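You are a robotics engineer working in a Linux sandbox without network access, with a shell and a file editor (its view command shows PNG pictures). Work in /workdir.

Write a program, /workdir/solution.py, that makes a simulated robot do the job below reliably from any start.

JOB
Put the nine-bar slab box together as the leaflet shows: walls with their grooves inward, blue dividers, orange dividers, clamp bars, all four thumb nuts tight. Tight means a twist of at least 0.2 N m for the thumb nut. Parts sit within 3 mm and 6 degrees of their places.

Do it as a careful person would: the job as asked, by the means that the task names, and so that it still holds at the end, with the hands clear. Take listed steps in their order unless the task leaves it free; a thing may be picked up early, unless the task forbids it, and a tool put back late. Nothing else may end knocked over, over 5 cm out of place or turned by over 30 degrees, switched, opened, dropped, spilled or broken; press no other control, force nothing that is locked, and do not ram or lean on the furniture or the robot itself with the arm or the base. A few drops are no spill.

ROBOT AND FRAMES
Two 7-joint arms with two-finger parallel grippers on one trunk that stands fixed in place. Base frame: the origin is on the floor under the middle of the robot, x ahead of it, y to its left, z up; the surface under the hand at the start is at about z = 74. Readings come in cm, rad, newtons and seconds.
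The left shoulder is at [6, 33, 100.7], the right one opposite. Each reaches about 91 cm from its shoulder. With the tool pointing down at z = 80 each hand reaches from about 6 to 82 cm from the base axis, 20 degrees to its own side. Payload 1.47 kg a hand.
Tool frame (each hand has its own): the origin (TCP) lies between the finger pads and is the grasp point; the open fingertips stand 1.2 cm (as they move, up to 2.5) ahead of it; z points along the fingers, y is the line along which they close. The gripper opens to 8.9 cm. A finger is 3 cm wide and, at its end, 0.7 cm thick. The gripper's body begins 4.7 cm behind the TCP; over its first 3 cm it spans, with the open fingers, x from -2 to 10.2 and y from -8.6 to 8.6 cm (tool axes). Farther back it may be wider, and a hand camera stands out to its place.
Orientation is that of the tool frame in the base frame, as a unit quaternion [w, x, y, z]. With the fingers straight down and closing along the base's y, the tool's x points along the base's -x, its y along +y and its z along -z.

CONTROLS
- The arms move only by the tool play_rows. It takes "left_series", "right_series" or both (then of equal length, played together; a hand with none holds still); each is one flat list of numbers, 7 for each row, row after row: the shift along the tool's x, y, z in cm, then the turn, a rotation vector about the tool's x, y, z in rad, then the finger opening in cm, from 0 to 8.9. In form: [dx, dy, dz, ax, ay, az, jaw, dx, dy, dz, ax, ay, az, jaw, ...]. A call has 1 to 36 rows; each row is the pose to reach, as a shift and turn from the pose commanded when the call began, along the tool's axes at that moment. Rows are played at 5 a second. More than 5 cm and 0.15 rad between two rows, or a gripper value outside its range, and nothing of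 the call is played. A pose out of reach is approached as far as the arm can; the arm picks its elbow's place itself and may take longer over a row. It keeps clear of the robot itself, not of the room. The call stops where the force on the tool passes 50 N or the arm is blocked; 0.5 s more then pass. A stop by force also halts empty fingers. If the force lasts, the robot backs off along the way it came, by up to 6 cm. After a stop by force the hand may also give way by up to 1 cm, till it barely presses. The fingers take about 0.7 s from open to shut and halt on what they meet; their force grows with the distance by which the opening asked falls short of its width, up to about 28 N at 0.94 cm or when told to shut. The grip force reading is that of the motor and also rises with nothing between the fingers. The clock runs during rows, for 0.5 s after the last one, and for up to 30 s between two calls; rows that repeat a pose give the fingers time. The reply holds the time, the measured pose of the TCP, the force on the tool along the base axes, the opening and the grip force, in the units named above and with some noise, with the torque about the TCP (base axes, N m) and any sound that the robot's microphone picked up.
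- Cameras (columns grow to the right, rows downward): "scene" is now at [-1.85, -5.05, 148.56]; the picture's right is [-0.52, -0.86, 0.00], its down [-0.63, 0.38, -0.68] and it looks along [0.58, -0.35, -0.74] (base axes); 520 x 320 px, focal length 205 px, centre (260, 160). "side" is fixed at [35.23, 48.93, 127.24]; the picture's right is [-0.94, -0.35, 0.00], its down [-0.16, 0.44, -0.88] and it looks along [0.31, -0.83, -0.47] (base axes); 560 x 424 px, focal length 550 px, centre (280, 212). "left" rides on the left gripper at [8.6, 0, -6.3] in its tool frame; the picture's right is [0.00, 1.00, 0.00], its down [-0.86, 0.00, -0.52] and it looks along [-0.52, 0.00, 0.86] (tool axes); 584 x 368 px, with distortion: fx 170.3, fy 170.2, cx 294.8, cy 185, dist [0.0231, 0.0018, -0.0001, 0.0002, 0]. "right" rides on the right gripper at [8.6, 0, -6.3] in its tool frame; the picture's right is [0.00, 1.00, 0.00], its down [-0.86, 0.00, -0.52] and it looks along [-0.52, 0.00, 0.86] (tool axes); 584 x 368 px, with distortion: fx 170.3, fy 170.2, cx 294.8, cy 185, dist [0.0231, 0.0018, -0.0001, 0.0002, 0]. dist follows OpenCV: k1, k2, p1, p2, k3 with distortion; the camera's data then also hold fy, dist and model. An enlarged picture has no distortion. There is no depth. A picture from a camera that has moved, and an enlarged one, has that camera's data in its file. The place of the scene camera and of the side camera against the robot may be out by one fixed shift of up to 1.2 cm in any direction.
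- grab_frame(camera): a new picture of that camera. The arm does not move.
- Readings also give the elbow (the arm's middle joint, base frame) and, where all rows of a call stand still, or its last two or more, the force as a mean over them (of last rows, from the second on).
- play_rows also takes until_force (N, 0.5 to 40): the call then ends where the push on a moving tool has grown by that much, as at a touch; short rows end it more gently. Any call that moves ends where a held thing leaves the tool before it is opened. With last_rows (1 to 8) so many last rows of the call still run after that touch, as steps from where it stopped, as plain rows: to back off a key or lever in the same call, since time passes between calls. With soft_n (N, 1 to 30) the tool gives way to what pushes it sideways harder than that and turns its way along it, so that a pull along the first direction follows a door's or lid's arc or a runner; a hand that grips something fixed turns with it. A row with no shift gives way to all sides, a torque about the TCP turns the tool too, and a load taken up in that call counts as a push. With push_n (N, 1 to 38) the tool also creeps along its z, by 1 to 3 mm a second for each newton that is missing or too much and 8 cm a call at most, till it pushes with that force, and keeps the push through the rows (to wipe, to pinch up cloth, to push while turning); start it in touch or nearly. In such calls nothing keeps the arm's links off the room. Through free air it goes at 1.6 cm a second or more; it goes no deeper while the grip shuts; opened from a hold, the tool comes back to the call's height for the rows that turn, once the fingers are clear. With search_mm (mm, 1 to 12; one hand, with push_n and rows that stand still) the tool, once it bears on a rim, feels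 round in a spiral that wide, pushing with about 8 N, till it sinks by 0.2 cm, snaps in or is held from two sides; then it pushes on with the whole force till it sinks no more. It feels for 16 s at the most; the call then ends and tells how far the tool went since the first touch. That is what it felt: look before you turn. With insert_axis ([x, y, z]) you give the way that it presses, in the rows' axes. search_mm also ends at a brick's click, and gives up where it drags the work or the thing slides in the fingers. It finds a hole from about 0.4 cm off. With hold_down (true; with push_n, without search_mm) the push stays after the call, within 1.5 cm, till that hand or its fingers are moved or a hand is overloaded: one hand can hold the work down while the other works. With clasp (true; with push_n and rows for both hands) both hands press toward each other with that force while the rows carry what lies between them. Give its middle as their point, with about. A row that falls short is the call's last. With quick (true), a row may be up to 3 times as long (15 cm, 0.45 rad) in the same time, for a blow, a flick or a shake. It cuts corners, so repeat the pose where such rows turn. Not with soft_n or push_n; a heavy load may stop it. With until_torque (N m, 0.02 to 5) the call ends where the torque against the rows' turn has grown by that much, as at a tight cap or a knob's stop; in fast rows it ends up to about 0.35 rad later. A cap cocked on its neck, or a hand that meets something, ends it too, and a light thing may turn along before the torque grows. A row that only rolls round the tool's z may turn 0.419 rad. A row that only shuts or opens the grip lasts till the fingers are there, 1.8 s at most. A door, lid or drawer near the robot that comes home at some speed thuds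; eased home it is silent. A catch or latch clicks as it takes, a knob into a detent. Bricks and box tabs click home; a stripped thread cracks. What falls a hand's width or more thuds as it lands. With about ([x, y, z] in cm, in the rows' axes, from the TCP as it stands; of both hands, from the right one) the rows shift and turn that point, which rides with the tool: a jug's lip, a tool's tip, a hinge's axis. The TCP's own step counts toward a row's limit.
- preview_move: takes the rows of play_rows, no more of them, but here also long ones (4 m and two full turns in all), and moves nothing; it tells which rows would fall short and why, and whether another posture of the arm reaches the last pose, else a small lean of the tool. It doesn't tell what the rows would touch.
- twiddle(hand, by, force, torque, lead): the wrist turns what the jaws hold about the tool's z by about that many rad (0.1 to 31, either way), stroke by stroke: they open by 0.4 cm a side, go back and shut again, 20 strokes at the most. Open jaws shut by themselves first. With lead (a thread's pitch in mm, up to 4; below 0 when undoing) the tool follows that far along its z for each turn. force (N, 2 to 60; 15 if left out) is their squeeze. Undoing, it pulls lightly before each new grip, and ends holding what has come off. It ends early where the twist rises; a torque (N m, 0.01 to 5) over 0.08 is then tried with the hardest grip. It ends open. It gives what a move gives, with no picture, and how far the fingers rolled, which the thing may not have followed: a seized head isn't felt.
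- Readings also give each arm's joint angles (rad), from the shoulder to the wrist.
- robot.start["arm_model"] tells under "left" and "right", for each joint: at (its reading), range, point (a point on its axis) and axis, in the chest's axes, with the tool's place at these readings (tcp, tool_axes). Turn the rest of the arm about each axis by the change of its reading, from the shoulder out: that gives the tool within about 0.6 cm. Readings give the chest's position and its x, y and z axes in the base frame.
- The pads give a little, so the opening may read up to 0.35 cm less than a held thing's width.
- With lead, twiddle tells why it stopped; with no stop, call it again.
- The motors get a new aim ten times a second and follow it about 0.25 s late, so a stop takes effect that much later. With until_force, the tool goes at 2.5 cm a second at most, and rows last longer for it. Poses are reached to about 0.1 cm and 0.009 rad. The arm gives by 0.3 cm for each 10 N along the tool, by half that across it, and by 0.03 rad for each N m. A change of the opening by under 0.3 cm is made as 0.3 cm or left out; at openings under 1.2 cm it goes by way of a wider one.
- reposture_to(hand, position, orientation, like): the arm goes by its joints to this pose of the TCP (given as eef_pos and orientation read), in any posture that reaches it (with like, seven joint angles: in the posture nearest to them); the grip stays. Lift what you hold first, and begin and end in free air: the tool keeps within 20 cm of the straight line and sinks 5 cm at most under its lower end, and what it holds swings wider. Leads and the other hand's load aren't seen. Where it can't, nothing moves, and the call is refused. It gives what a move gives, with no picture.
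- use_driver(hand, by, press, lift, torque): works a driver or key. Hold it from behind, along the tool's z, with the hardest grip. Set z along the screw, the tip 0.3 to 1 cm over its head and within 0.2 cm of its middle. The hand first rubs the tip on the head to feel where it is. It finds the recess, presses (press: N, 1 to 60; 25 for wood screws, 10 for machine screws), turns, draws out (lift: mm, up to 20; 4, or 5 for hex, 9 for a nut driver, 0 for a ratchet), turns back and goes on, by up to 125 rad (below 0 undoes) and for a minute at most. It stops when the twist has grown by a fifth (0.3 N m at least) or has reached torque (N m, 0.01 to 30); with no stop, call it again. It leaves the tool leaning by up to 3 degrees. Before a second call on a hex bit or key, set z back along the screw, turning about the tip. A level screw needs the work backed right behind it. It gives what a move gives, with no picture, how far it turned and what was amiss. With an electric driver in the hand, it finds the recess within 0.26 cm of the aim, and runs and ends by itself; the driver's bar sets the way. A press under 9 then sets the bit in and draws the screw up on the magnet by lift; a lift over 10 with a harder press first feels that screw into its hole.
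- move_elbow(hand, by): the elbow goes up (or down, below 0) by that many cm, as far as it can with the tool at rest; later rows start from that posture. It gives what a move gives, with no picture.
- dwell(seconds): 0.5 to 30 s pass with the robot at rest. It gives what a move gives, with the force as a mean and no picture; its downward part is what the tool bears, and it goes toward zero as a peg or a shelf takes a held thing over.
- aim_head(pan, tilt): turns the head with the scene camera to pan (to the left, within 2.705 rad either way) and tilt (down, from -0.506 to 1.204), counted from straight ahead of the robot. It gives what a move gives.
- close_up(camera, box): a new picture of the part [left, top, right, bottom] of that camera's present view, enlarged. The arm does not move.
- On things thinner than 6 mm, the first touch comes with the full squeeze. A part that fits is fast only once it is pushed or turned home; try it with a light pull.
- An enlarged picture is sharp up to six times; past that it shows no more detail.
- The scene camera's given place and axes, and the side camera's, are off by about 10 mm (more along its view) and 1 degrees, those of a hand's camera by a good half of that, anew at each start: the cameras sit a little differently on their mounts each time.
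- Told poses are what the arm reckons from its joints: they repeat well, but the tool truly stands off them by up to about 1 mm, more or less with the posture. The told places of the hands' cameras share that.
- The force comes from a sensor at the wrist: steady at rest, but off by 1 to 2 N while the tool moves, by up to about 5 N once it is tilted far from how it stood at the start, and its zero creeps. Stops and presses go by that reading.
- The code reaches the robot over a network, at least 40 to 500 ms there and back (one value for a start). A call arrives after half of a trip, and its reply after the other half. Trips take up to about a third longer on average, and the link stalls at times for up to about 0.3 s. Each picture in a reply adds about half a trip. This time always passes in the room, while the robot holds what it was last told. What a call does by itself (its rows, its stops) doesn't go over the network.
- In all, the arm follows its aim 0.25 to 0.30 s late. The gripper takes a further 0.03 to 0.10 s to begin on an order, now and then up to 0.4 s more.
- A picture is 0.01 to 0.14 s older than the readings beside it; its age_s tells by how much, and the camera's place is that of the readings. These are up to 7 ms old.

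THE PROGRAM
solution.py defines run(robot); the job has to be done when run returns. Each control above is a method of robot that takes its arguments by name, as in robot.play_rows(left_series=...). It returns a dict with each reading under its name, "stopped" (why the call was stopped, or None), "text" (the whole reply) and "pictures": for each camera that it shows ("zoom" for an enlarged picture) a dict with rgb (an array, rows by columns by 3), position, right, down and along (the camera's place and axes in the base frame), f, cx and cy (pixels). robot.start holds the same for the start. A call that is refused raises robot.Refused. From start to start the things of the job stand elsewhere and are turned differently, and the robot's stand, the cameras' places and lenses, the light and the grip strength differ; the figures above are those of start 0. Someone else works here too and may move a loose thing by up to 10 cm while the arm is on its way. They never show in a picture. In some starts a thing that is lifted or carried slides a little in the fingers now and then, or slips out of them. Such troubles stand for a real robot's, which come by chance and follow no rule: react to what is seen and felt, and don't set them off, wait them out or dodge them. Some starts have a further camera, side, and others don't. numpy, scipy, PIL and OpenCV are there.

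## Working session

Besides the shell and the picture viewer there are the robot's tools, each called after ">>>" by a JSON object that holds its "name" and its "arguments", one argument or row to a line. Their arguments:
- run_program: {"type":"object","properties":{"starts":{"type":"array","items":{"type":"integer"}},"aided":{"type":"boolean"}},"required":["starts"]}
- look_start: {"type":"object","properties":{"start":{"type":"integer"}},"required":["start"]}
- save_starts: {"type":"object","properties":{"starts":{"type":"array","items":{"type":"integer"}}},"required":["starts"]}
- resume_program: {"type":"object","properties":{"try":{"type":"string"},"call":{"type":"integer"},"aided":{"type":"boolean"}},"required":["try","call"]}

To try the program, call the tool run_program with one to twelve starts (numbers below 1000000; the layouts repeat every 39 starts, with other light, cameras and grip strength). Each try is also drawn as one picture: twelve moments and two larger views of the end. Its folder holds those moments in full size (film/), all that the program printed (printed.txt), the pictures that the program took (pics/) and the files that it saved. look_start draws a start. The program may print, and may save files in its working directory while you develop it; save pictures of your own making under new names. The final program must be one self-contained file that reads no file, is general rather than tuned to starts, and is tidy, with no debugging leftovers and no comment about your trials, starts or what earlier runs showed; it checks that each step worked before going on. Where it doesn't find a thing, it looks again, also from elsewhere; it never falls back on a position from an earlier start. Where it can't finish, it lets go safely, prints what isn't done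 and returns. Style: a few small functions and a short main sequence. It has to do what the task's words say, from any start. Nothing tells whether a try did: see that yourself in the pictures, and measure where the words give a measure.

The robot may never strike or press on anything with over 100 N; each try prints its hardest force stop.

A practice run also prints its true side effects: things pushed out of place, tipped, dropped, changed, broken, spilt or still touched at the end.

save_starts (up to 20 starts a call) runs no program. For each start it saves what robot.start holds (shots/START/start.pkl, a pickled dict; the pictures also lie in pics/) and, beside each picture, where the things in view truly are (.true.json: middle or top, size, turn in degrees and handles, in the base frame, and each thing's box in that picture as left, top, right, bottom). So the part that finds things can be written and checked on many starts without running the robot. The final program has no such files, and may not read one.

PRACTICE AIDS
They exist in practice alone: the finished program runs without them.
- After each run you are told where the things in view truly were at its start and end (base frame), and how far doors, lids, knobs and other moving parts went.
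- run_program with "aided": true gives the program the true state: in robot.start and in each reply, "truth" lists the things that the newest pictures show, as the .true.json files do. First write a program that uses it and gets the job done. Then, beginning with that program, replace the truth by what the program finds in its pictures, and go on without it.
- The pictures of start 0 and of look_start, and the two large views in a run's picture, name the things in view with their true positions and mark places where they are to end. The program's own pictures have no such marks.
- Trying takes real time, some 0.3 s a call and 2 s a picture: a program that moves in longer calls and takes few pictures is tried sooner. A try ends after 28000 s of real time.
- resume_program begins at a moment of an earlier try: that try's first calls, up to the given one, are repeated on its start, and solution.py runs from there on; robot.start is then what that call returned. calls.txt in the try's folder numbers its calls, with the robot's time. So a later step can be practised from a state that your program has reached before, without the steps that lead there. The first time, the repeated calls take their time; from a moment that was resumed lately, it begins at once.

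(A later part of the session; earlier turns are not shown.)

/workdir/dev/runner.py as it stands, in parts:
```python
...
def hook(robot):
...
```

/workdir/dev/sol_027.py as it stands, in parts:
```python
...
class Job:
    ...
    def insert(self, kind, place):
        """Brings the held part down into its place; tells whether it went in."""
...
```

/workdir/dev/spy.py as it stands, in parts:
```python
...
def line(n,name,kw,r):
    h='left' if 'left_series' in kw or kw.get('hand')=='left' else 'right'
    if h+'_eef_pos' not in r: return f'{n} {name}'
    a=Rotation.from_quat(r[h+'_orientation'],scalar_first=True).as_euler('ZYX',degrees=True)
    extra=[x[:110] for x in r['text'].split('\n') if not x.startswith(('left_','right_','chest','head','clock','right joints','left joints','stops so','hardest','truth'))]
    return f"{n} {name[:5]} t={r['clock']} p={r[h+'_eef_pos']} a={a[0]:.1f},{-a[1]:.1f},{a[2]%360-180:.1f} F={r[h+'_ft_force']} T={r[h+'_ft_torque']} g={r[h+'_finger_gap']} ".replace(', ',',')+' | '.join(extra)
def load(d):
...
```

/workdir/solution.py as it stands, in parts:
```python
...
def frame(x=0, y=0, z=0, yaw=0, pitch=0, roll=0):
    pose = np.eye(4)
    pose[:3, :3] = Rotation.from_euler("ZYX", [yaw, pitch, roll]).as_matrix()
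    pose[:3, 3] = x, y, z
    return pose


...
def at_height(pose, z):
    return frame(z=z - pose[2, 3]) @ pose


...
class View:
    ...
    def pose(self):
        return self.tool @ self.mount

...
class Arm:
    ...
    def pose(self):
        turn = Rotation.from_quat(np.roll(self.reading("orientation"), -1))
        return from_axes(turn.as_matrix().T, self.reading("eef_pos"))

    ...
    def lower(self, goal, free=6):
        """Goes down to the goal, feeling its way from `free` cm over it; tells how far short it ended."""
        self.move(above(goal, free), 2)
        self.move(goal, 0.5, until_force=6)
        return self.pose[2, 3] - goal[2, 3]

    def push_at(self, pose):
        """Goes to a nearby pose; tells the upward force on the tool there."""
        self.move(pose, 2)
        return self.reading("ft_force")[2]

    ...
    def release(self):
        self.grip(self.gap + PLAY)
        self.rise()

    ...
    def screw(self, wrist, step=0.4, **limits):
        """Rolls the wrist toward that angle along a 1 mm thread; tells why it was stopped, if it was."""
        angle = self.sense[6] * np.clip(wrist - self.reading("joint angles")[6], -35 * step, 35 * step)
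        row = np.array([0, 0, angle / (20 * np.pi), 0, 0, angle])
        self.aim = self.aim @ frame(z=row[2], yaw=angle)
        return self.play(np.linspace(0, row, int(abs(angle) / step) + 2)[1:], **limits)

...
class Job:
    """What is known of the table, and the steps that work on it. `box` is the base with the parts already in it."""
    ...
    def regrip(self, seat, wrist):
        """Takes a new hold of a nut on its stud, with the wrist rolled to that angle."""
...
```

>>> {"name": "run_program", "arguments": {
  "starts": [105,106,107,108,109,117,118,120,121,122,123,124]
}}

```text
start 105: the program ran to its end; ended at 1565 s after 891 calls; force stops 0; side effects: none; picture: runs/039_start105/film.png
truly, at the start (base frame, cm): slab box base middle [71.2, -26.7, 78.1], turned -89.0 degrees; long wall middle [68.9, -11.7, 77.1], turned 0.0 degrees; long wall middle [68.9, -45.1, 77.1], turned -180.0 degrees; short wall middle [68.9, -7.4, 77.1], turned 0.0 degrees; short wall middle [68.9, -49.4, 77.1], turned -180.0 degrees; blue divider middle [68.9, -3.4, 77.1], turned 0.0 degrees; blue divider middle [68.9, -53.4, 77.1], turned -180.0 degrees; orange divider middle [68.9, 0.1, 77.1], turned 0.0 degrees; orange divider middle [68.9, -56.9, 77.1], turned -180.0 degrees; clamp bar middle [55.1, -36.6, 74.5], turned -94.0 degrees; clamp bar middle [46.8, -36.1, 74.5], turned 89.0 degrees; thumb nut middle [43.6, -7.8, 74.6], turned 28.0 degrees; thumb nut middle [48.5, -1.6, 74.6], turned -40.0 degrees; thumb nut middle [54.2, -53.1, 74.6], turned 75.0 degrees; thumb nut middle [63.2, -66.9, 74.6], turned -172.0 degrees; green soap strip middle [54.9, 40.3, 74.7], turned -1.0 degrees
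truly, at the end (base frame, cm): slab box base middle [71.5, -26.8, 78.1], turned -88.0 degrees; long wall middle [79.3, -26.4, 77.7], turned -88.0 degrees; long wall middle [63.6, -27.0, 77.7], turned 92.0 degrees; short wall middle [71.2, -16.9, 77.7], turned 2.0 degrees; short wall middle [72.0, -36.7, 77.7], turned -178.0 degrees; blue divider middle [73.9, -26.6, 77.7], turned 92.0 degrees; blue divider middle [69.1, -26.8, 77.7], turned -88.0 degrees; orange divider middle [71.7, -29.9, 77.7], turned 2.0 degrees; orange divider middle [71.4, -23.6, 77.7], turned -178.0 degrees; clamp bar middle [63.1, -27.1, 80.7], turned -88.0 degrees; clamp bar middle [80.1, -26.3, 80.7], turned -88.0 degrees; thumb nut middle [79.5, -15.9, 81.8], turned 5.0 degrees; thumb nut middle [62.6, -16.5, 81.8], turned -65.0 degrees; thumb nut middle [63.4, -37.7, 81.8], turned 68.0 degrees; thumb nut middle [80.4, -37.0, 81.8], turned -146.0 degrees; green soap strip middle [54.9, 40.3, 74.7], turned -1.0 degrees

start 106: the program ran to its end; ended at 1262 s after 854 calls; force stops 0; side effects: none; picture: runs/039_start106/film.png
truly, at the start (base frame, cm): slab box base middle [70.0, -28.6, 78.1], turned -94.0 degrees; long wall middle [68.9, -11.7, 77.1], turned 0.0 degrees; long wall middle [68.9, -45.1, 77.1], turned -180.0 degrees; short wall middle [68.9, -7.4, 77.1], turned 0.0 degrees; short wall middle [68.9, -49.4, 77.1], turned -180.0 degrees; blue divider middle [68.9, -3.4, 77.1], turned 0.0 degrees; blue divider middle [68.9, -53.4, 77.1], turned -180.0 degrees; orange divider middle [68.9, 0.1, 77.1], turned 0.0 degrees; orange divider middle [68.9, -56.9, 77.1], turned -180.0 degrees; clamp bar middle [43.1, -3.6, 74.5], turned 118.0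 degrees; clamp bar middle [39.9, -36.6, 74.5], turned -57.0 degrees; thumb nut middle [53.9, -22.0, 74.6], turned -33.0 degrees; thumb nut middle [54.1, -14.5, 74.6], turned 128.0 degrees; thumb nut middle [44.8, -51.8, 74.6], turned -99.0 degrees; thumb nut middle [50.7, -45.7, 74.6], turned 90.0 degrees; green soap strip middle [54.9, 9.8, 74.7], turned 0.0 degrees
truly, at the end (base frame, cm): slab box base middle [69.1, -28.6, 78.1], turned -92.0 degrees; long wall middle [76.9, -28.9, 77.7], turned -92.0 degrees; long wall middle [61.3, -28.3, 77.7], turned 88.0 degrees; short wall middle [69.5, -18.7, 77.7], turned -2.0 degrees; short wall middle [68.8, -38.5, 77.7], turned 178.0 degrees; blue divider middle [71.6, -28.7, 77.7], turned 88.0 degrees; blue divider middle [66.8, -28.5, 77.7], turned -92.0 degrees; orange divider middle [69.0, -31.7, 77.7], turned -2.0 degrees; orange divider middle [69.3, -25.4, 77.7], turned 178.0 degrees; clamp bar middle [60.7, -28.3, 80.7], turned 88.0 degrees; clamp bar middle [77.7, -28.9, 80.7], turned 88.0 degrees; thumb nut middle [60.2, -38.9, 81.8], turned -132.0 degrees; thumb nut middle [78.0, -18.3, 81.8], turned 117.0 degrees; thumb nut middle [61.0, -17.7, 81.8], turned -71.0 degrees; thumb nut middle [77.2, -39.5, 81.8], turned 169.0 degrees; green soap strip middle [54.9, 40.3, 74.7], turned -1.0 degrees

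start 107: the program ran to its end; ended at 1253 s after 862 calls; force stops 0; side effects: none; picture: runs/039_start107/film.png
truly, at the start (base frame, cm): slab box base middle [69.9, -35.1, 78.1], turned -83.0 degrees; long wall middle [68.9, -16.7, 77.1], turned 0.0 degrees; long wall middle [68.9, -50.1, 77.1], turned -180.0 degrees; short wall middle [68.9, -12.4, 77.1], turned 0.0 degrees; short wall middle [68.9, -54.4, 77.1], turned -180.0 degrees; blue divider middle [68.9, -8.4, 77.1], turned 0.0 degrees; blue divider middle [68.9, -58.4, 77.1], turned -180.0 degrees; orange divider middle [68.9, -4.9, 77.1], turned 0.0 degrees; orange divider middle [68.9, -61.9, 77.1], turned -180.0 degrees; clamp bar middle [54.4, -43.5, 74.5], turned -86.0 degrees; clamp bar middle [38.1, -43.7, 74.5], turned 90.0 degrees; thumb nut middle [53.6, -14.9, 74.6], turned -118.0 degrees; thumb nut middle [46.1, -34.1, 74.6], turned 27.0 degrees; thumb nut middle [51.4, -28.4, 74.6], turned 114.0 degrees; thumb nut middle [42.1, -27.3, 74.6], turned 11.0 degrees; green soap strip middle [54.9, 35.3, 74.7], turned -1.0 degrees
truly, at the end (base frame, cm): slab box base middle [69.5, -35.2, 78.1], turned -83.0 degrees; long wall middle [61.7, -36.3, 77.7], turned 97.0 degrees; long wall middle [77.2, -34.2, 77.7], turned -83.0 degrees; short wall middle [68.3, -25.4, 77.7], turned 8.0 degrees; short wall middle [70.8, -45.1, 77.7], turned -173.0 degrees; blue divider middle [67.1, -35.6, 77.7], turned -83.0 degrees; blue divider middle [71.9, -34.9, 77.7], turned 97.0 degrees; orange divider middle [69.1, -32.1, 77.7], turned 7.0 degrees; orange divider middle [69.9, -38.4, 77.7], turned -173.0 degrees; clamp bar middle [78.0, -34.2, 80.7], turned -83.0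 degrees; clamp bar middle [61.1, -36.3, 80.7], turned 97.0 degrees; thumb nut middle [59.7, -25.8, 81.8], turned -134.0 degrees; thumb nut middle [62.4, -46.8, 81.8], turned 70.0 degrees; thumb nut middle [76.5, -23.6, 81.8], turned 106.0 degrees; thumb nut middle [79.3, -44.6, 81.8], turned -53.0 degrees; green soap strip middle [54.9, 35.3, 74.7], turned -1.0 degrees

start 108: the program ran to its end; ended at 1591 s after 1040 calls; force stops 0; side effects: none; picture: runs/039_start108/film.png
truly, at the start (base frame, cm): slab box base middle [66.9, -27.7, 78.1], turned -94.0 degrees; long wall middle [68.9, -11.7, 77.1], turned 0.0 degrees; long wall middle [68.9, -45.1, 77.1], turned -180.0 degrees; short wall middle [68.9, -7.4, 77.1], turned 0.0 degrees; short wall middle [68.9, -49.4, 77.1], turned -180.0 degrees; blue divider middle [68.9, -3.4, 77.1], turned 0.0 degrees; blue divider middle [68.9, -53.4, 77.1], turned -180.0 degrees; orange divider middle [68.9, 0.1, 77.1], turned 0.0 degrees; orange divider middle [68.9, -56.9, 77.1], turned -180.0 degrees; clamp bar middle [38.5, -28.5, 74.5], turned 112.0 degrees; clamp bar middle [53.2, -53.2, 74.5], turned 92.0 degrees; thumb nut middle [54.0, -2.1, 74.6], turned 113.0 degrees; thumb nut middle [66.9, 6.0, 74.6], turned 154.0 degrees; thumb nut middle [51.4, -10.8, 74.6], turned -41.0 degrees; thumb nut middle [67.0, -63.6, 74.6], turned 17.0 degrees; green soap strip middle [54.9, 9.8, 74.7], turned 0.0 degrees
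truly, at the end (base frame, cm): slab box base middle [66.0, -27.6, 78.1], turned -94.0 degrees; long wall middle [73.8, -28.1, 77.7], turned -94.0 degrees; long wall middle [58.2, -27.1, 77.7], turned 86.0 degrees; short wall middle [66.8, -17.7, 77.7], turned -4.0 degrees; short wall middle [65.3, -37.5, 77.7], turned 176.0 degrees; blue divider middle [68.5, -27.8, 77.7], turned 86.0 degrees; blue divider middle [63.7, -27.4, 77.7], turned -94.0 degrees; orange divider middle [65.8, -30.7, 77.7], turned -4.0 degrees; orange divider middle [66.3, -24.5, 77.7], turned 176.0 degrees; clamp bar middle [57.6, -26.9, 80.7], turned -94.0 degrees; clamp bar middle [74.6, -28.1, 80.7], turned -94.0 degrees; thumb nut middle [75.2, -17.6, 81.8], turned 169.0 degrees; thumb nut middle [56.7, -37.5, 81.8], turned 108.0 degrees; thumb nut middle [73.7, -38.7, 81.8], turned 175.0 degrees; thumb nut middle [58.3, -16.4, 81.8], turned 51.0 degrees; green soap strip middle [54.9, 40.3, 74.7], turned -1.0 degrees

start 109: the program ran to its end; ended at 1574 s after 985 calls; force stops 0; side effects: none; picture: runs/039_start109/film.png
truly, at the start (base frame, cm): slab box base middle [67.3, -26.0, 78.1], turned -89.0 degrees; long wall middle [68.9, -11.7, 77.1], turned 0.0 degrees; long wall middle [68.9, -45.1, 77.1], turned -180.0 degrees; short wall middle [68.9, -7.4, 77.1], turned 0.0 degrees; short wall middle [68.9, -49.4, 77.1], turned -180.0 degrees; blue divider middle [68.9, -3.4, 77.1], turned 0.0 degrees; blue divider middle [68.9, -53.4, 77.1], turned -180.0 degrees; orange divider middle [68.9, 0.1, 77.1], turned 0.0 degrees; orange divider middle [68.9, -56.9, 77.1], turned -180.0 degrees; clamp bar middle [43.5, -42.7, 74.5], turned -108.0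 degrees; clamp bar middle [38.8, -23.7, 74.5], turned -180.0 degrees; thumb nut middle [86.2, 0.1, 74.6], turned 49.0 degrees; thumb nut middle [49.6, -8.2, 74.6], turned 9.0 degrees; thumb nut middle [53.3, -49.4, 74.6], turned -13.0 degrees; green soap strip middle [54.9, 40.3, 74.7], turned -1.0 degrees; yellow soap strip middle [54.9, 35.9, 74.7], turned 0.0 degrees
truly, at the end (base frame, cm): slab box base middle [67.1, -25.9, 78.1], turned -89.0 degrees; long wall middle [74.9, -25.8, 77.7], turned -89.0 degrees; long wall middle [59.2, -26.0, 77.7], turned 91.0 degrees; short wall middle [67.0, -16.0, 77.7], turned 1.0 degrees; short wall middle [67.3, -35.8, 77.7], turned -179.0 degrees; blue divider middle [69.6, -25.8, 77.7], turned 91.0 degrees; blue divider middle [64.7, -25.9, 77.7], turned -89.0 degrees; orange divider middle [67.2, -29.0, 77.7], turned 1.0 degrees; orange divider middle [67.1, -22.7, 77.7], turned -179.0 degrees; clamp bar middle [58.7, -26.0, 80.7], turned -89.0 degrees; clamp bar middle [75.7, -25.6, 80.7], turned -89.0 degrees; thumb nut middle [58.8, -36.6, 81.8], turned -62.0 degrees; thumb nut middle [58.4, -15.5, 81.8], turned -11.0 degrees; thumb nut middle [75.4, -15.1, 81.8], turned 9.0 degrees; green soap strip middle [54.9, 40.3, 74.7], turned -1.0 degrees; yellow soap strip middle [54.9, 35.9, 74.7], turned 0.0 degrees

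start 117: the program ran to its end; ended at 1932 s after 1233 calls; force stops 0; side effects: none; picture: runs/039_start117/film.png
truly, at the start (base frame, cm): slab box base middle [71.4, -28.4, 78.1], turned -90.0 degrees; long wall middle [68.9, -11.7, 77.1], turned 0.0 degrees; long wall middle [68.9, -45.1, 77.1], turned -180.0 degrees; short wall middle [68.9, -7.4, 77.1], turned 0.0 degrees; short wall middle [68.9, -49.4, 77.1], turned -180.0 degrees; blue divider middle [68.9, -3.4, 77.1], turned 0.0 degrees; blue divider middle [68.9, -53.4, 77.1], turned -180.0 degrees; orange divider middle [68.9, 0.1, 77.1], turned 0.0 degrees; orange divider middle [68.9, -56.9, 77.1], turned -180.0 degrees; clamp bar middle [55.3, -26.1, 74.5], turned 71.0 degrees; clamp bar middle [39.1, -16.6, 74.5], turned 91.0 degrees; thumb nut middle [46.1, -37.9, 74.6], turned 155.0 degrees; thumb nut middle [86.6, 2.9, 74.6], turned -80.0 degrees; thumb nut middle [54.2, -61.1, 74.6], turned 164.0 degrees; thumb nut middle [54.5, -55.1, 74.6], turned -68.0 degrees; green soap strip middle [54.9, 9.8, 74.7], turned 0.0 degrees
truly, at the end (base frame, cm): slab box base middle [63.3, -28.5, 78.1], turned -88.0 degrees; long wall middle [71.2, -28.3, 77.7], turned -89.0 degrees; long wall middle [55.5, -28.7, 77.7], turned 92.0 degrees; short wall middle [63.1, -18.6, 77.7], turned 2.0 degrees; short wall middle [63.7, -38.4, 77.7], turned -178.0 degrees; blue divider middle [65.8, -28.4, 77.7], turned 92.0 degrees; blue divider middle [61.0, -28.6, 77.7], turned -89.0 degrees; orange divider middle [63.5, -31.6, 77.7], turned 2.0 degrees; orange divider middle [63.3, -25.4, 77.7], turned -178.0 degrees; clamp bar middle [71.9, -28.2, 80.7], turned 92.0 degrees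; clamp bar middle [54.9, -28.7, 80.7], turned 91.0 degrees; thumb nut middle [72.1, -38.9, 81.8], turned -136.0 degrees; thumb nut middle [55.1, -39.3, 81.8], turned 176.0 degrees; thumb nut middle [54.5, -18.1, 81.8], turned 141.0 degrees; thumb nut middle [71.5, -17.7, 81.8], turned -43.0 degrees; green soap strip middle [54.9, 40.3, 74.7], turned -1.0 degrees
Stopped: a thumb nut doesn't come tight. Not fitted: thumb nut

start 118: the program ran to its end; ended at 1270 s after 862 calls; force stops 0; side effects: none; picture: runs/039_start118/film.png
truly, at the start (base frame, cm): slab box base middle [71.0, -29.9, 78.1], turned -95.0 degrees; long wall middle [68.9, -11.7, 77.1], turned 0.0 degrees; long wall middle [68.9, -45.1, 77.1], turned -180.0 degrees; short wall middle [68.9, -7.4, 77.1], turned 0.0 degrees; short wall middle [68.9, -49.4, 77.1], turned -180.0 degrees; blue divider middle [68.9, -3.4, 77.1], turned 0.0 degrees; blue divider middle [68.9, -53.4, 77.1], turned -180.0 degrees; orange divider middle [68.9, 0.1, 77.1], turned 0.0 degrees; orange divider middle [68.9, -56.9, 77.1], turned -180.0 degrees; clamp bar middle [52.0, -12.2, 74.5], turned -113.0 degrees; clamp bar middle [48.5, -42.8, 74.5], turned -51.0 degrees; thumb nut middle [80.4, 3.2, 74.6], turned -48.0 degrees; thumb nut middle [49.0, 3.7, 74.6], turned 157.0 degrees; thumb nut middle [56.2, -63.5, 74.6], turned 54.0 degrees; thumb nut middle [72.0, -64.1, 74.6], turned -178.0 degrees; green soap strip middle [54.9, 9.8, 74.7], turned 0.0 degrees
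truly, at the end (base frame, cm): slab box base middle [70.7, -29.9, 78.1], turned -95.0 degrees; long wall middle [78.5, -30.5, 77.7], turned -94.0 degrees; long wall middle [62.9, -29.2, 77.7], turned 86.0 degrees; short wall middle [71.5, -20.0, 77.7], turned -5.0 degrees; short wall middle [70.0, -39.8, 77.7], turned 175.0 degrees; blue divider middle [73.1, -30.1, 77.7], turned 86.0 degrees; blue divider middle [68.4, -29.7, 77.7], turned -95.0 degrees; orange divider middle [70.5, -33.0, 77.7], turned -5.0 degrees; orange divider middle [71.0, -26.7, 77.7], turned 175.0 degrees; clamp bar middle [62.2, -29.2, 80.7], turned -95.0 degrees; clamp bar middle [79.2, -30.6, 80.7], turned 85.0 degrees; thumb nut middle [61.4, -39.8, 81.8], turned -91.0 degrees; thumb nut middle [63.0, -18.6, 81.8], turned 113.0 degrees; thumb nut middle [80.0, -20.0, 81.8], turned 83.0 degrees; green soap strip middle [54.9, 40.3, 74.7], turned -1.0 degrees; yellow soap strip middle [54.9, 35.9, 74.7], turned 0.0 degrees

start 120: the program ran to its end; ended at 1340 s after 867 calls; force stops 0; side effects: none; picture: runs/039_start120/film.png
truly, at the start (base frame, cm): slab box base middle [69.2, -34.7, 78.1], turned -100.0 degrees; long wall middle [68.9, -16.7, 77.1], turned 0.0 degrees; long wall middle [68.9, -50.1, 77.1], turned -180.0 degrees; short wall middle [68.9, -12.4, 77.1], turned 0.0 degrees; short wall middle [68.9, -54.4, 77.1], turned -180.0 degrees; blue divider middle [68.9, -8.4, 77.1], turned 0.0 degrees; blue divider middle [68.9, -58.4, 77.1], turned -180.0 degrees; orange divider middle [68.9, -4.9, 77.1], turned 0.0 degrees; orange divider middle [68.9, -61.9, 77.1], turned -180.0 degrees; clamp bar middle [40.8, -25.2, 74.5], turned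 -79.0 degrees; clamp bar middle [52.5, -39.8, 74.5], turned -89.0 degrees; thumb nut middle [47.0, -1.7, 74.6], turned -152.0 degrees; thumb nut middle [47.7, -13.5, 74.6], turned -148.0 degrees; thumb nut middle [42.5, -46.8, 74.6], turned -22.0 degrees; thumb nut middle [65.1, -69.7, 74.6], turned -3.0 degrees; green soap strip middle [54.9, 35.3, 74.7], turned -1.0 degrees
truly, at the end (base frame, cm): slab box base middle [69.0, -34.6, 78.1], turned -100.0 degrees; long wall middle [61.3, -33.4, 77.7], turned 80.0 degrees; long wall middle [76.8, -35.9, 77.7], turned -100.0 degrees; short wall middle [70.8, -24.9, 77.7], turned -9.0 degrees; short wall middle [67.5, -44.4, 77.7], turned 170.0 degrees; blue divider middle [66.7, -34.3, 77.7], turned 80.0 degrees; blue divider middle [71.5, -35.1, 77.7], turned -99.0 degrees; orange divider middle [69.6, -31.6, 77.7], turned -9.0 degrees; orange divider middle [68.6, -37.8, 77.7], turned 171.0 degrees; clamp bar middle [60.7, -33.3, 80.7], turned -100.0 degrees; clamp bar middle [77.5, -36.1, 80.7], turned 80.0 degrees; thumb nut middle [58.9, -43.7, 81.8], turned 159.0 degrees; thumb nut middle [62.4, -22.8, 81.8], turned 140.0 degrees; thumb nut middle [75.7, -46.5, 81.8], turned -33.0 degrees; green soap strip middle [54.9, 35.3, 74.7], turned -1.0 degrees; yellow soap strip middle [54.9, 30.9, 74.7], turned 0.0 degrees

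start 121: the program ran to its end; ended at 1319 s after 878 calls; force stops 0; side effects: none; picture: runs/039_start121/film.png
truly, at the start (base frame, cm): slab box base middle [71.6, -27.6, 78.1], turned -87.0 degrees; long wall middle [68.9, -11.7, 77.1], turned 0.0 degrees; long wall middle [68.9, -45.1, 77.1], turned -180.0 degrees; short wall middle [68.9, -7.4, 77.1], turned 0.0 degrees; short wall middle [68.9, -49.4, 77.1], turned -180.0 degrees; blue divider middle [68.9, -3.4, 77.1], turned 0.0 degrees; blue divider middle [68.9, -53.4, 77.1], turned -180.0 degrees; orange divider middle [68.9, 0.1, 77.1], turned 0.0 degrees; orange divider middle [68.9, -56.9, 77.1], turned -180.0 degrees; clamp bar middle [45.1, -26.0, 74.5], turned -96.0 degrees; clamp bar middle [53.1, -19.1, 74.5], turned -91.0 degrees; thumb nut middle [53.4, 5.8, 74.6], turned 66.0 degrees; thumb nut middle [58.1, -21.4, 74.6], turned -94.0 degrees; thumb nut middle [58.2, -32.1, 74.6], turned -155.0 degrees; thumb nut middle [49.9, -43.1, 74.6], turned -103.0 degrees; green soap strip middle [54.9, 9.8, 74.7], turned 0.0 degrees
truly, at the end (base frame, cm): slab box base middle [71.2, -27.6, 78.1], turned -86.0 degrees; long wall middle [79.0, -27.1, 77.7], turned -86.0 degrees; long wall middle [63.4, -28.1, 77.7], turned 94.0 degrees; short wall middle [70.6, -17.7, 77.7], turned 4.0 degrees; short wall middle [71.9, -37.5, 77.7], turned -176.0 degrees; blue divider middle [73.6, -27.5, 77.7], turned 94.0 degrees; blue divider middle [68.8, -27.8, 77.7], turned -86.0 degrees; orange divider middle [71.4, -30.8, 77.7], turned 4.0 degrees; orange divider middle [71.0, -24.5, 77.7], turned -176.0 degrees; clamp bar middle [62.8, -28.2, 80.7], turned -86.0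 degrees; clamp bar middle [79.8, -27.0, 80.7], turned -86.0 degrees; thumb nut middle [62.0, -17.6, 81.8], turned -2.0 degrees; thumb nut middle [80.4, -37.7, 81.8], turned -144.0 degrees; thumb nut middle [79.0, -16.5, 81.8], turned -143.0 degrees; thumb nut middle [63.4, -38.8, 81.8], turned -8.0 degrees; green soap strip middle [54.9, 40.3, 74.7], turned -1.0 degrees

start 122: the program ran to its end; ended at 1350 s after 898 calls; force stops 0; side effects: none; picture: runs/039_start122/film.png
truly, at the start (base frame, cm): slab box base middle [71.4, -29.1, 78.1], turned -91.0 degrees; long wall middle [68.9, -11.7, 77.1], turned 0.0 degrees; long wall middle [68.9, -45.1, 77.1], turned -180.0 degrees; short wall middle [68.9, -7.4, 77.1], turned 0.0 degrees; short wall middle [68.9, -49.4, 77.1], turned -180.0 degrees; blue divider middle [68.9, -3.4, 77.1], turned 0.0 degrees; blue divider middle [68.9, -53.4, 77.1], turned -180.0 degrees; orange divider middle [68.9, 0.1, 77.1], turned 0.0 degrees; orange divider middle [68.9, -56.9, 77.1], turned -180.0 degrees; clamp bar middle [56.2, -26.4, 74.5], turned -90.0 degrees; clamp bar middle [51.0, -27.7, 74.5], turned -86.0 degrees; thumb nut middle [38.8, -20.8, 74.6], turned -162.0 degrees; thumb nut middle [46.9, -9.5, 74.6], turned 159.0 degrees; thumb nut middle [54.2, -50.2, 74.6], turned 6.0 degrees; thumb nut middle [59.2, -64.7, 74.6], turned -119.0 degrees; green soap strip middle [54.9, 9.8, 74.7], turned 0.0 degrees
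truly, at the end (base frame, cm): slab box base middle [71.3, -29.1, 78.1], turned -90.0 degrees; long wall middle [79.2, -29.0, 77.7], turned -90.0 degrees; long wall middle [63.5, -29.2, 77.7], turned 90.0 degrees; short wall middle [71.3, -19.2, 77.7], turned 0.0 degrees; short wall middle [71.5, -39.0, 77.7], turned -180.0 degrees; blue divider middle [73.8, -29.1, 77.7], turned 90.0 degrees; blue divider middle [69.0, -29.1, 77.7], turned -90.0 degrees; orange divider middle [71.4, -32.3, 77.7], turned 0.0 degrees; orange divider middle [71.3, -26.0, 77.7], turned -180.0 degrees; clamp bar middle [62.9, -29.2, 80.7], turned -90.0 degrees; clamp bar middle [79.9, -29.0, 80.7], turned -90.0 degrees; thumb nut middle [62.9, -39.8, 81.8], turned 168.0 degrees; thumb nut middle [79.8, -18.5, 81.8], turned 130.0 degrees; thumb nut middle [79.9, -39.7, 81.8], turned 13.0 degrees; thumb nut middle [62.8, -18.6, 81.8], turned -82.0 degrees; green soap strip middle [54.9, 40.3, 74.7], turned -1.0 degrees

start 123: the program ran to its end; ended at 1620 s after 939 calls; force stops 0; side effects: none; picture: runs/039_start123/film.png
truly, at the start (base frame, cm): slab box base middle [71.4, -28.4, 78.1], turned -90.0 degrees; long wall middle [68.9, -11.7, 77.1], turned 0.0 degrees; long wall middle [68.9, -45.1, 77.1], turned -180.0 degrees; short wall middle [68.9, -7.4, 77.1], turned 0.0 degrees; short wall middle [68.9, -49.4, 77.1], turned -180.0 degrees; blue divider middle [68.9, -3.4, 77.1], turned 0.0 degrees; blue divider middle [68.9, -53.4, 77.1], turned -180.0 degrees; orange divider middle [68.9, 0.1, 77.1], turned 0.0 degrees; orange divider middle [68.9, -56.9, 77.1], turned -180.0 degrees; clamp bar middle [54.3, -24.3, 74.5], turned -93.0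 degrees; clamp bar middle [42.1, -26.3, 74.5], turned 101.0 degrees; thumb nut middle [66.5, 6.2, 74.6], turned -82.0 degrees; thumb nut middle [53.5, -8.0, 74.6], turned -19.0 degrees; thumb nut middle [49.8, -44.9, 74.6], turned -145.0 degrees; thumb nut middle [54.8, -40.0, 74.6], turned -80.0 degrees; green soap strip middle [54.9, 9.8, 74.7], turned 0.0 degrees
truly, at the end (base frame, cm): slab box base middle [70.9, -28.3, 78.1], turned -88.0 degrees; long wall middle [78.7, -28.0, 77.7], turned -88.0 degrees; long wall middle [63.1, -28.6, 77.7], turned 92.0 degrees; short wall middle [70.6, -18.4, 77.7], turned 2.0 degrees; short wall middle [71.3, -38.2, 77.7], turned -178.0 degrees; blue divider middle [73.3, -28.2, 77.7], turned 92.0 degrees; blue divider middle [68.5, -28.4, 77.7], turned -88.0 degrees; orange divider middle [71.0, -31.4, 77.7], turned 2.0 degrees; orange divider middle [70.8, -25.2, 77.7], turned -178.0 degrees; clamp bar middle [79.5, -28.0, 80.7], turned -88.0 degrees; clamp bar middle [62.5, -28.6, 80.7], turned -88.0 degrees; thumb nut middle [62.8, -39.2, 81.8], turned -132.0 degrees; thumb nut middle [62.0, -18.0, 81.8], turned -40.0 degrees; thumb nut middle [79.8, -38.6, 81.8], turned -49.0 degrees; thumb nut middle [79.0, -17.4, 81.8], turned -32.0 degrees; green soap strip middle [54.9, 40.3, 74.7], turned -1.0 degrees

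start 124: the program ran to its end; ended at 1379 s after 877 calls; force stops 0; side effects: none; picture: runs/039_start124/film.png
truly, at the start (base frame, cm): slab box base middle [70.1, -28.4, 78.1], turned -90.0 degrees; long wall middle [68.9, -11.7, 77.1], turned 0.0 degrees; long wall middle [68.9, -45.1, 77.1], turned -180.0 degrees; short wall middle [68.9, -7.4, 77.1], turned 0.0 degrees; short wall middle [68.9, -49.4, 77.1], turned -180.0 degrees; blue divider middle [68.9, -3.4, 77.1], turned 0.0 degrees; blue divider middle [68.9, -53.4, 77.1], turned -180.0 degrees; orange divider middle [68.9, 0.1, 77.1], turned 0.0 degrees; orange divider middle [68.9, -56.9, 77.1], turned -180.0 degrees; clamp bar middle [54.2, -33.7, 74.5], turned -96.0 degrees; clamp bar middle [44.5, -43.1, 74.5], turned 110.0 degrees; thumb nut middle [79.4, 4.2, 74.6], turned -73.0 degrees; thumb nut middle [48.3, -15.1, 74.6], turned 98.0 degrees; thumb nut middle [54.8, -62.0, 74.6], turned -139.0 degrees; thumb nut middle [77.9, -61.4, 74.6], turned -136.0 degrees; green soap strip middle [54.9, 9.8, 74.7], turned 0.0 degrees
truly, at the end (base frame, cm): slab box base middle [70.3, -28.3, 78.1], turned -89.0 degrees; long wall middle [78.1, -28.1, 77.7], turned -89.0 degrees; long wall middle [62.4, -28.3, 77.7], turned 91.0 degrees; short wall middle [70.2, -18.3, 77.7], turned 1.0 degrees; short wall middle [70.5, -38.2, 77.7], turned -179.0 degrees; blue divider middle [72.8, -28.2, 77.7], turned 91.0 degrees; blue divider middle [67.9, -28.2, 77.7], turned -89.0 degrees; orange divider middle [70.4, -31.3, 77.7], turned 1.0 degrees; orange divider middle [70.3, -25.1, 77.7], turned -179.0 degrees; clamp bar middle [78.9, -28.1, 80.7], turned -89.0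 degrees; clamp bar middle [61.9, -28.4, 80.7], turned -89.0 degrees; thumb nut middle [61.9, -39.0, 81.8], turned -125.0 degrees; thumb nut middle [61.6, -17.8, 81.8], turned -29.0 degrees; thumb nut middle [78.6, -17.6, 81.8], turned -100.0 degrees; green soap strip middle [54.9, 40.3, 74.7], turned -1.0 degrees; yellow soap strip middle [54.9, 35.9, 74.7], turned 0.0 degrees
```

```bash
cd /workdir/runs; ls 039_start117 039_start117/film; tail -48 039_start117/calls.txt | cut -c1-200; python3 - <<'E'
import cv2,glob,numpy as np
ims=[]
for s in (109,118,120,124):
    f=sorted(glob.glob(f'/workdir/runs/039_start{s}/pics/*right*.png'),key=lambda f:int(f.split('/')[-1].split('_')[0]))[-2:]
    im=np.hstack([cv2.imread(x) for x in f]); cv2.putText(im,str(s),(5,20),0,.7,(0,0,255),2); ims.append(im[:290])
cv2.imwrite('/workdir/pics/m1.png',np.vstack(ims))
E
```

```text
039_start117:
calls.txt
film
film.png
pics
printed.txt
solution.py

039_start117/film:
00_0s.png
01_77s.png
02_130s.png
03_190s.png
04_292s.png
05_449s.png
06_687s.png
07_896s.png
08_1110s.png
09_1299s.png
10_1607s.png
11_1932s.png
1186 1822.8 s play_rows
1187 1825.8 s play_rows
1188 1826.9 s play_rows
1189 1828.8 s play_rows
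1190 1829.6 s play_rows
1191 1830.7 s play_rows
1192 1838.5 s play_rows
1193 1839.6 s play_rows
1194 1840.8 s play_rows
1195 1841.7 s play_rows
1196 1842.8 s play_rows
1197 1850.6 s play_rows
1198 1852.0 s play_rows
1199 1853.3 s play_rows
1200 1854.2 s play_rows
1201 1855.2 s play_rows
1202 1863.1 s play_rows
1203 1864.1 s play_rows
1204 1865.4 s play_rows
1205 1866.2 s play_rows
1206 1867.3 s play_rows
1207 1875.1 s play_rows
1208 1876.2 s play_rows
1209 1877.5 s play_rows
1210 1878.3 s play_rows
1211 1879.3 s play_rows
1212 1887.2 s play_rows
1213 1888.2 s play_rows
1214 1889.5 s play_rows
1215 1890.3 s play_rows
1216 1891.4 s play_rows
1217 1899.3 s play_rows
1218 1900.5 s play_rows
1219 1901.8 s play_rows
1220 1902.6 s play_rows
1221 1903.7 s play_rows
1222 1911.5 s play_rows
1223 1912.6 s play_rows
1224 1913.8 s play_rows
1225 1914.7 s play_rows
1226 1915.7 s play_rows
1227 1923.6 s play_rows
1228 1924.7 s play_rows
1229 1925.5 s play_rows
1230 1926.4 s reposture_to
1231 1927.5 s play_rows
1232 1928.7 s play_rows
1233 1931.5 s reposture_to
```

View /workdir/pics/m1.png

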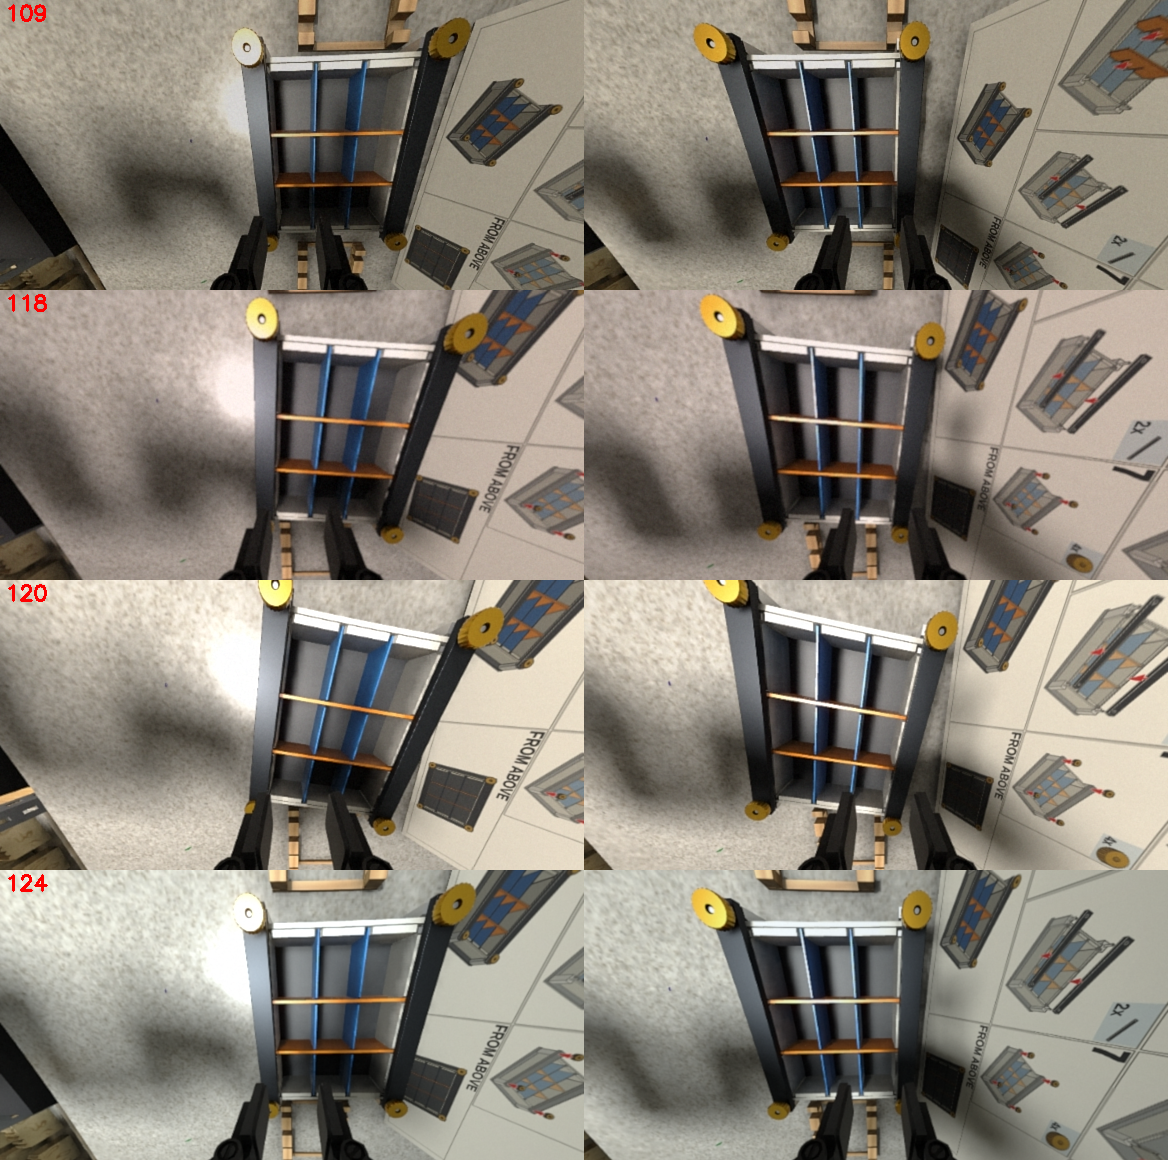

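```bash
cd /workdir/runs; awk 'NR>1{printf "%s:%.1f%s ", $1, $2-p, ($4=="play_rows"?"":"("substr($4,1,3)")")} {p=$2}' 039_start117/calls.txt | tr ' ' '\n' | tail -190 | tr '\n' ' '; echo; cd ../dev; W=200 ./lg 038_start70 76 | sed -E 's/moved \[[^]]*\]//; s/; the commanded.*//; s/stopped in row.*: /STOP /' | grep -v 'grab_frame\|dwell' | tail -28 | cut -c1-140
```

```text
1044:1.2(dwe) 1045:0.1(gra) 1046:4.1(rep) 1047:1.8(rep) 1048:1.1(dwe) 1049:0.2(gra) 1050:1.2(rep) 1051:1.2(dwe) 1052:0.1(gra) 1053:2.4(rep) 1054:1.1 1055:1.6 1056:3.3 1057:1.0 1058:2.0 1059:0.9 1060:1.6(rep) 1061:1.1(dwe) 1062:0.2(gra) 1063:1.2(rep) 1064:1.8 1065:19.4 1066:2.3 1067:0.8 1068:0.9 1069:0.9 1070:0.8 1071:0.9 1072:0.9 1073:0.8 1074:2.0 1075:1.5(rep) 1076:1.3(rep) 1077:1.7(rep) 1078:2.5(rep) 1079:1.1(dwe) 1080:0.2(gra) 1081:1.2(rep) 1082:1.8 1083:4.6 1084:2.2 1085:0.9 1086:0.8 1087:0.9 1088:0.8 1089:0.9 1090:0.9 1091:0.8 1092:1.4 1093:1.5(rep) 1094:1.3(rep) 1095:1.7(rep) 1096:2.5(rep) 1097:1.1(dwe) 1098:0.1(gra) 1099:1.2(rep) 1100:1.1 1101:19.4 1102:3.1 1103:0.8 1104:0.9 1105:0.9 1106:0.8 1107:1.7 1108:1.3 1109:3.6(rep) 1110:1.2(dwe) 1111:0.1(gra) 1112:2.0(rep) 1113:1.1(dwe) 1114:0.2(gra) 1115:1.7(rep) 1116:1.7 1117:3.0 1118:0.9 1119:1.9 1120:0.8 1121:1.1 1122:3.2 1123:1.1 1124:3.0 1125:0.9 1126:1.4 1127:3.2 1128:1.0 1129:3.1 1130:0.8 1131:1.1 1132:3.0 1133:1.1 1134:3.9 1135:1.6 1136:1.2 1137:3.1 1138:1.1 1139:3.1 1140:0.9 1141:1.2 1142:3.1 1143:1.0 1144:3.1 1145:0.8 1146:1.1 1147:3.0 1148:1.1 1149:3.1 1150:0.8 1151:1.0 1152:3.1 1153:1.1 1154:3.0 1155:0.8 1156:1.3 1157:3.1 1158:1.0 1159:3.1 1160:0.8 1161:1.1 1162:3.2 1163:1.1 1164:3.0 1165:0.9 1166:1.0 1167:3.1 1168:1.0 1169:3.1 1170:0.9 1171:1.0 1172:3.1 1173:1.0 1174:3.1 1175:0.8 1176:1.1 1177:3.1 1178:1.1 1179:3.0 1180:0.9 1181:1.1 1182:3.0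 1183:1.1 1184:3.0 1185:0.9 1186:1.0 1187:3.0 1188:1.1 1189:1.9 1190:0.8 1191:1.1 1192:7.8 1193:1.1 1194:1.2 1195:0.9 1196:1.1 1197:7.8 1198:1.4 1199:1.3 1200:0.9 1201:1.0 1202:7.9 1203:1.0 1204:1.3 1205:0.8 1206:1.1 1207:7.8 1208:1.1 1209:1.3 1210:0.8 1211:1.0 1212:7.9 1213:1.0 1214:1.3 1215:0.8 1216:1.1 1217:7.9 1218:1.2 1219:1.3 1220:0.8 1221:1.1 1222:7.8 1223:1.1 1224:1.2 1225:0.9 1226:1.0 1227:7.9 1228:1.1 1229:0.8 1230:0.9(rep) 1231:1.1 1232:1.2 1233:2.8(rep) 
100 play_ p=[55.43,-36.87,83.81] a=-166.0,-0.2,0.0 F=[0.5,0.1,-0.6] T=[-0.01,0.08,-0.03] g=3.95
101 play_ p=[55.47,-36.96,83.86] a=105.5,-0.1,0.1 F=[0.4,-0.1,-0.3] T=[0.02,0.07,-0.03] g=3.95
102 play_ p=[55.47,-36.96,83.85] a=105.2,-0.1,0.1 F=[0.4,0.0,-0.5] T=[0.0,0.06,-0.03] g=3.95
103 play_ p=[55.43,-36.97,83.85] a=105.2,-0.1,0.1 F=[-1.2,0.0,-0.3] T=[-0.04,0.08,-0.04] g=2.6
104 play_ p=[55.49,-36.84,83.81] a=-166.2,0.1,-0.0 F=[1.5,1.4,-0.5] T=[0.05,0.02,-0.04] g=2.6
105 play_ p=[55.43,-36.95,83.83] a=-166.3,0.1,-0.0 F=[0.4,0.2,-0.5] T=[-0.04,0.07,-0.03] g=3.95
106 play_ p=[55.42,-36.86,83.92] a=105.8,-0.0,0.0 F=[-0.2,0.4,-0.7] T=[-0.07,-0.02,-0.04] g=3.95
107 play_ p=[55.4,-36.87,83.89] a=105.5,-0.0,0.0 F=[0.4,-0.1,-0.5] T=[0.0,0.07,-0.03] g=3.95
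108 play_ p=[55.38,-36.87,83.9] a=105.5,-0.1,0.1 F=[-0.6,-0.1,-0.2] T=[-0.02,0.03,-0.04] g=2.6
109 play_ p=[55.41,-36.86,83.91] a=12.9,0.4,0.1 F=[2.1,0.8,-0.8] T=[-0.06,0.01,-0.16] g=2.52 STOP the torque grew by the amount asked
110 play_ p=[55.38,-36.88,83.85] a=13.3,0.2,0.1 F=[0.2,0.3,-0.5] T=[-0.05,0.03,-0.04] g=4.03
111 play_ p=[55.43,-36.88,83.9] a=-26.0,0.4,0.2 F=[0.4,0.0,-0.6] T=[-0.01,0.06,-0.04] g=4.03
112 play_ p=[55.38,-36.98,83.86] a=-25.8,-0.2,0.2 F=[0.2,-0.1,-0.3] T=[0.0,0.03,-0.04] g=4.03
113 play_ p=[55.41,-36.93,83.87] a=-25.7,-0.2,0.2 F=[1.8,1.8,-0.4] T=[-0.07,0.04,0.06] g=2.55
114 play_ p=[55.42,-36.91,83.88] a=-54.6,-0.3,0.1 F=[0.9,0.3,-0.5] T=[-0.02,0.14,0.01] g=2.55 STOP the torque grew by the amount asked
115 play_ p=[55.42,-36.92,83.88] a=-54.5,-0.3,0.1 F=[0.0,0.1,-0.2] T=[-0.01,0.02,-0.03] g=3.95
116 play_ p=[55.39,-36.93,89.53] a=-54.5,-0.3,0.1 F=[0.0,0.2,-0.5] T=[-0.03,0.01,-0.04] g=3.95
#press_home thumb nut@[55.4 -36.9 81.8 91.1]
117 repos p=[55.08,-36.98,89.48] a=-54.5,-0.3,0.1 F=[0.2,-0.4,-0.2] T=[0.03,0.04,-0.04] g=3.95
118 play_ p=[55.08,-36.91,89.49] a=-54.5,0.1,0.3 F=[0.4,0.0,-0.4] T=[0.0,0.07,-0.04] g=0.0
119 play_ p=[55.11,-36.93,90.01] a=-54.5,0.0,0.4 F=[0.1,-0.1,-0.5] T=[0.01,0.02,-0.05] g=0.0
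120 play_ p=[55.06,-36.91,84.83] a=-54.5,0.1,0.3 F=[0.3,-0.3,-0.2] T=[0.01,0.06,-0.04] g=0.0 STOP the force on the tool changed by as much a
 #lower -> 0.83 [55.09 -36.92 84. -54.62 0 180]
121 play_ p=[55.06,-36.92,89.49] a=-54.6,0.0,-0.3 F=[0.8,0.0,0.1] T=[0.01,0.12,-0.04] g=0.0
 #press_home -> True
122 play_ p=[55.07,-36.94,89.49] a=-54.6,0.0,-0.3 F=[0.3,-0.2,-0.4] T=[0.03,0.05,-0.04] g=1.4
123 play_ p=[55.07,-36.94,89.48] a=-54.6,0.0,-0.3 F=[0.2,0.0,-0.1] T=[-0.01,0.04,-0.04] g=1.4
124 repos p=[43.98,-39.64,106.04] a=0.0,-0.0,0.0 F=[0.3,-0.1,0.2] T=[0.01,0.07,-0.04] g=1.4
```

```bash
cd /workdir/dev; cat > res2.py <<'E'
"""practice fixture: go on after the search of a nut's start, logging the nut's true pose"""
import sys; sys.path.insert(0,'/workdir/dev')
from runner import *
def run(robot):
    first=robot.start; robot=hook(robot); say=robot.say; say(spy.line(0,'start',{},first))
    robot.start=pickle.load(open('/workdir/shots/0/start.pkl','rb'))
    job=Job(robot); arm=job.arm; arm.reply=first; arm.aim=arm.pose; arm.jaw=0
    def show():
        for cam in ('right','scene'):
            r=robot.grab_frame(camera=cam)
        robot.close_up(camera='right',box=[230,170,360,290])
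        say('  #',[(x['centre'],x['yaw'],x['tilt']) for x in robot.truth if x['name']=='thumb nut' and norm(np.array(x['centre'][:2])-arm.pose[:2,3])<3])
    show(); arm.screw(2.6,until_torque=0.15); show(); started=arm.aim
    for lift in np.arange(0.2,1.1,0.2): arm.push_at(frame(z=lift)@started)
    show(); arm.release(); show()
    seat=at_height(started,83.9); arm.lower(seat)
    for k in range(5):
        job.regrip(seat,-2.6); arm.screw(2.6,until_torque=0.15); show()
    started=arm.aim
    for lift in np.arange(0.2,2.1,0.2):
        if arm.push_at(frame(z=lift)@started)<-10: break
    show()
E
cp res2.py ../solution.py; awk 'NR>1{printf "%s:%.1f%s ", $1, $2-p, ($4=="play_rows"?"":substr($4,1,1))} {p=$2}' ../runs/039_start117/calls.txt | tr ' ' '\n' | sed -n '940,1045p' | tr '\n' ' '
```

```text
941:0.1g 942:1.5r 943:1.2 944:1.6 945:3.4 946:1.3 947:2.1 948:0.8 949:1.8r 950:1.3r 951:1.4r 952:1.2r 953:1.3r 954:1.2d 955:0.1g 956:1.3r 957:1.0 958:7.1 959:2.4 960:0.8 961:0.9 962:0.8 963:0.9 964:0.8 965:0.9 966:0.8 967:1.3 968:1.5r 969:1.3r 970:1.7r 971:2.5r 972:1.2d 973:0.1g 974:1.3r 975:1.1 976:4.6 977:2.5 978:0.9 979:0.8 980:0.9 981:0.8 982:0.9 983:0.8 984:0.9 985:1.2 986:1.5r 987:1.3r 988:1.7r 989:2.5r 990:1.1d 991:0.2g 992:1.2r 993:1.0 994:7.3 995:2.2 996:0.9 997:0.9 998:0.8 999:0.9 1000:0.8 1001:0.8 1002:0.9 1003:1.3 1004:3.4r 1005:1.7r 1006:2.2 1007:3.6 1008:1.0 1009:2.0 1010:1.6r 1011:0.9 1012:1.4 1013:3.1 1014:1.2 1015:1.8 1016:1.1 1017:0.8 1018:0.9r 1019:1.1 1020:1.8 1021:2.8r 1022:3.4r 1023:1.2d 1024:0.1g 1025:2.4r 1026:1.1d 1027:0.1g 1028:2.6r 1029:1.1d 1030:0.2g 1031:3.0r 1032:1.1d 1033:0.2g 1034:4.5r 1035:1.1d 1036:0.2g 1037:2.3r 1038:1.2d 1039:0.1g 1040:2.6r 1041:1.1d 1042:0.2g 1043:3.1r 1044:1.2d 1045:0.1g 1046:4.1r 
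```

>>> {"name": "resume_program", "arguments": {
  "try": "039_start117",
  "call": 1101,
  "aided": true
}}

```text
start 117: the program ran to its end; ended at 1752 s after 75 calls; force stops 0; side effects: sm nut1 is still touched; picture: runs/040_start117/film.png
truly, at the start (base frame, cm): slab box base middle [71.4, -28.4, 78.1], turned -90.0 degrees; long wall middle [68.9, -11.7, 77.1], turned 0.0 degrees; long wall middle [68.9, -45.1, 77.1], turned -180.0 degrees; short wall middle [68.9, -7.4, 77.1], turned 0.0 degrees; short wall middle [68.9, -49.4, 77.1], turned -180.0 degrees; blue divider middle [68.9, -3.4, 77.1], turned 0.0 degrees; blue divider middle [68.9, -53.4, 77.1], turned -180.0 degrees; orange divider middle [68.9, 0.1, 77.1], turned 0.0 degrees; orange divider middle [68.9, -56.9, 77.1], turned -180.0 degrees; clamp bar middle [55.3, -26.1, 74.5], turned 71.0 degrees; clamp bar middle [39.1, -16.6, 74.5], turned 91.0 degrees; thumb nut middle [46.1, -37.9, 74.6], turned 155.0 degrees; thumb nut middle [86.6, 2.9, 74.6], turned -80.0 degrees; thumb nut middle [54.2, -61.1, 74.6], turned 164.0 degrees; thumb nut middle [54.5, -55.1, 74.6], turned -68.0 degrees; green soap strip middle [54.9, 9.8, 74.7], turned 0.0 degrees
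truly, at the end (base frame, cm): slab box base middle [62.9, -29.4, 78.1], turned -88.0 degrees; long wall middle [70.8, -29.1, 77.7], turned -88.0 degrees; long wall middle [55.1, -29.6, 77.7], turned 92.0 degrees; short wall middle [62.7, -19.4, 77.7], turned 2.0 degrees; short wall middle [63.3, -39.2, 77.7], turned -178.0 degrees; blue divider middle [65.4, -29.2, 77.7], turned 92.0 degrees; blue divider middle [60.6, -29.4, 77.7], turned -88.0 degrees; orange divider middle [63.1, -32.4, 77.7], turned 2.0 degrees; orange divider middle [62.9, -26.2, 77.7], turned -178.0 degrees; clamp bar middle [71.5, -29.0, 80.7], turned 92.0 degrees; clamp bar middle [54.5, -29.5, 80.7], turned 92.0 degrees; thumb nut middle [71.7, -39.7, 81.8], turned -136.0 degrees; thumb nut middle [55.0, -40.0, 83.3], turned -151.0 degrees; thumb nut middle [54.1, -19.0, 81.8], turned 142.0 degrees; thumb nut middle [71.1, -18.5, 81.8], turned -43.0 degrees; green soap strip middle [54.9, 40.3, 74.7], turned -1.0 degrees
```

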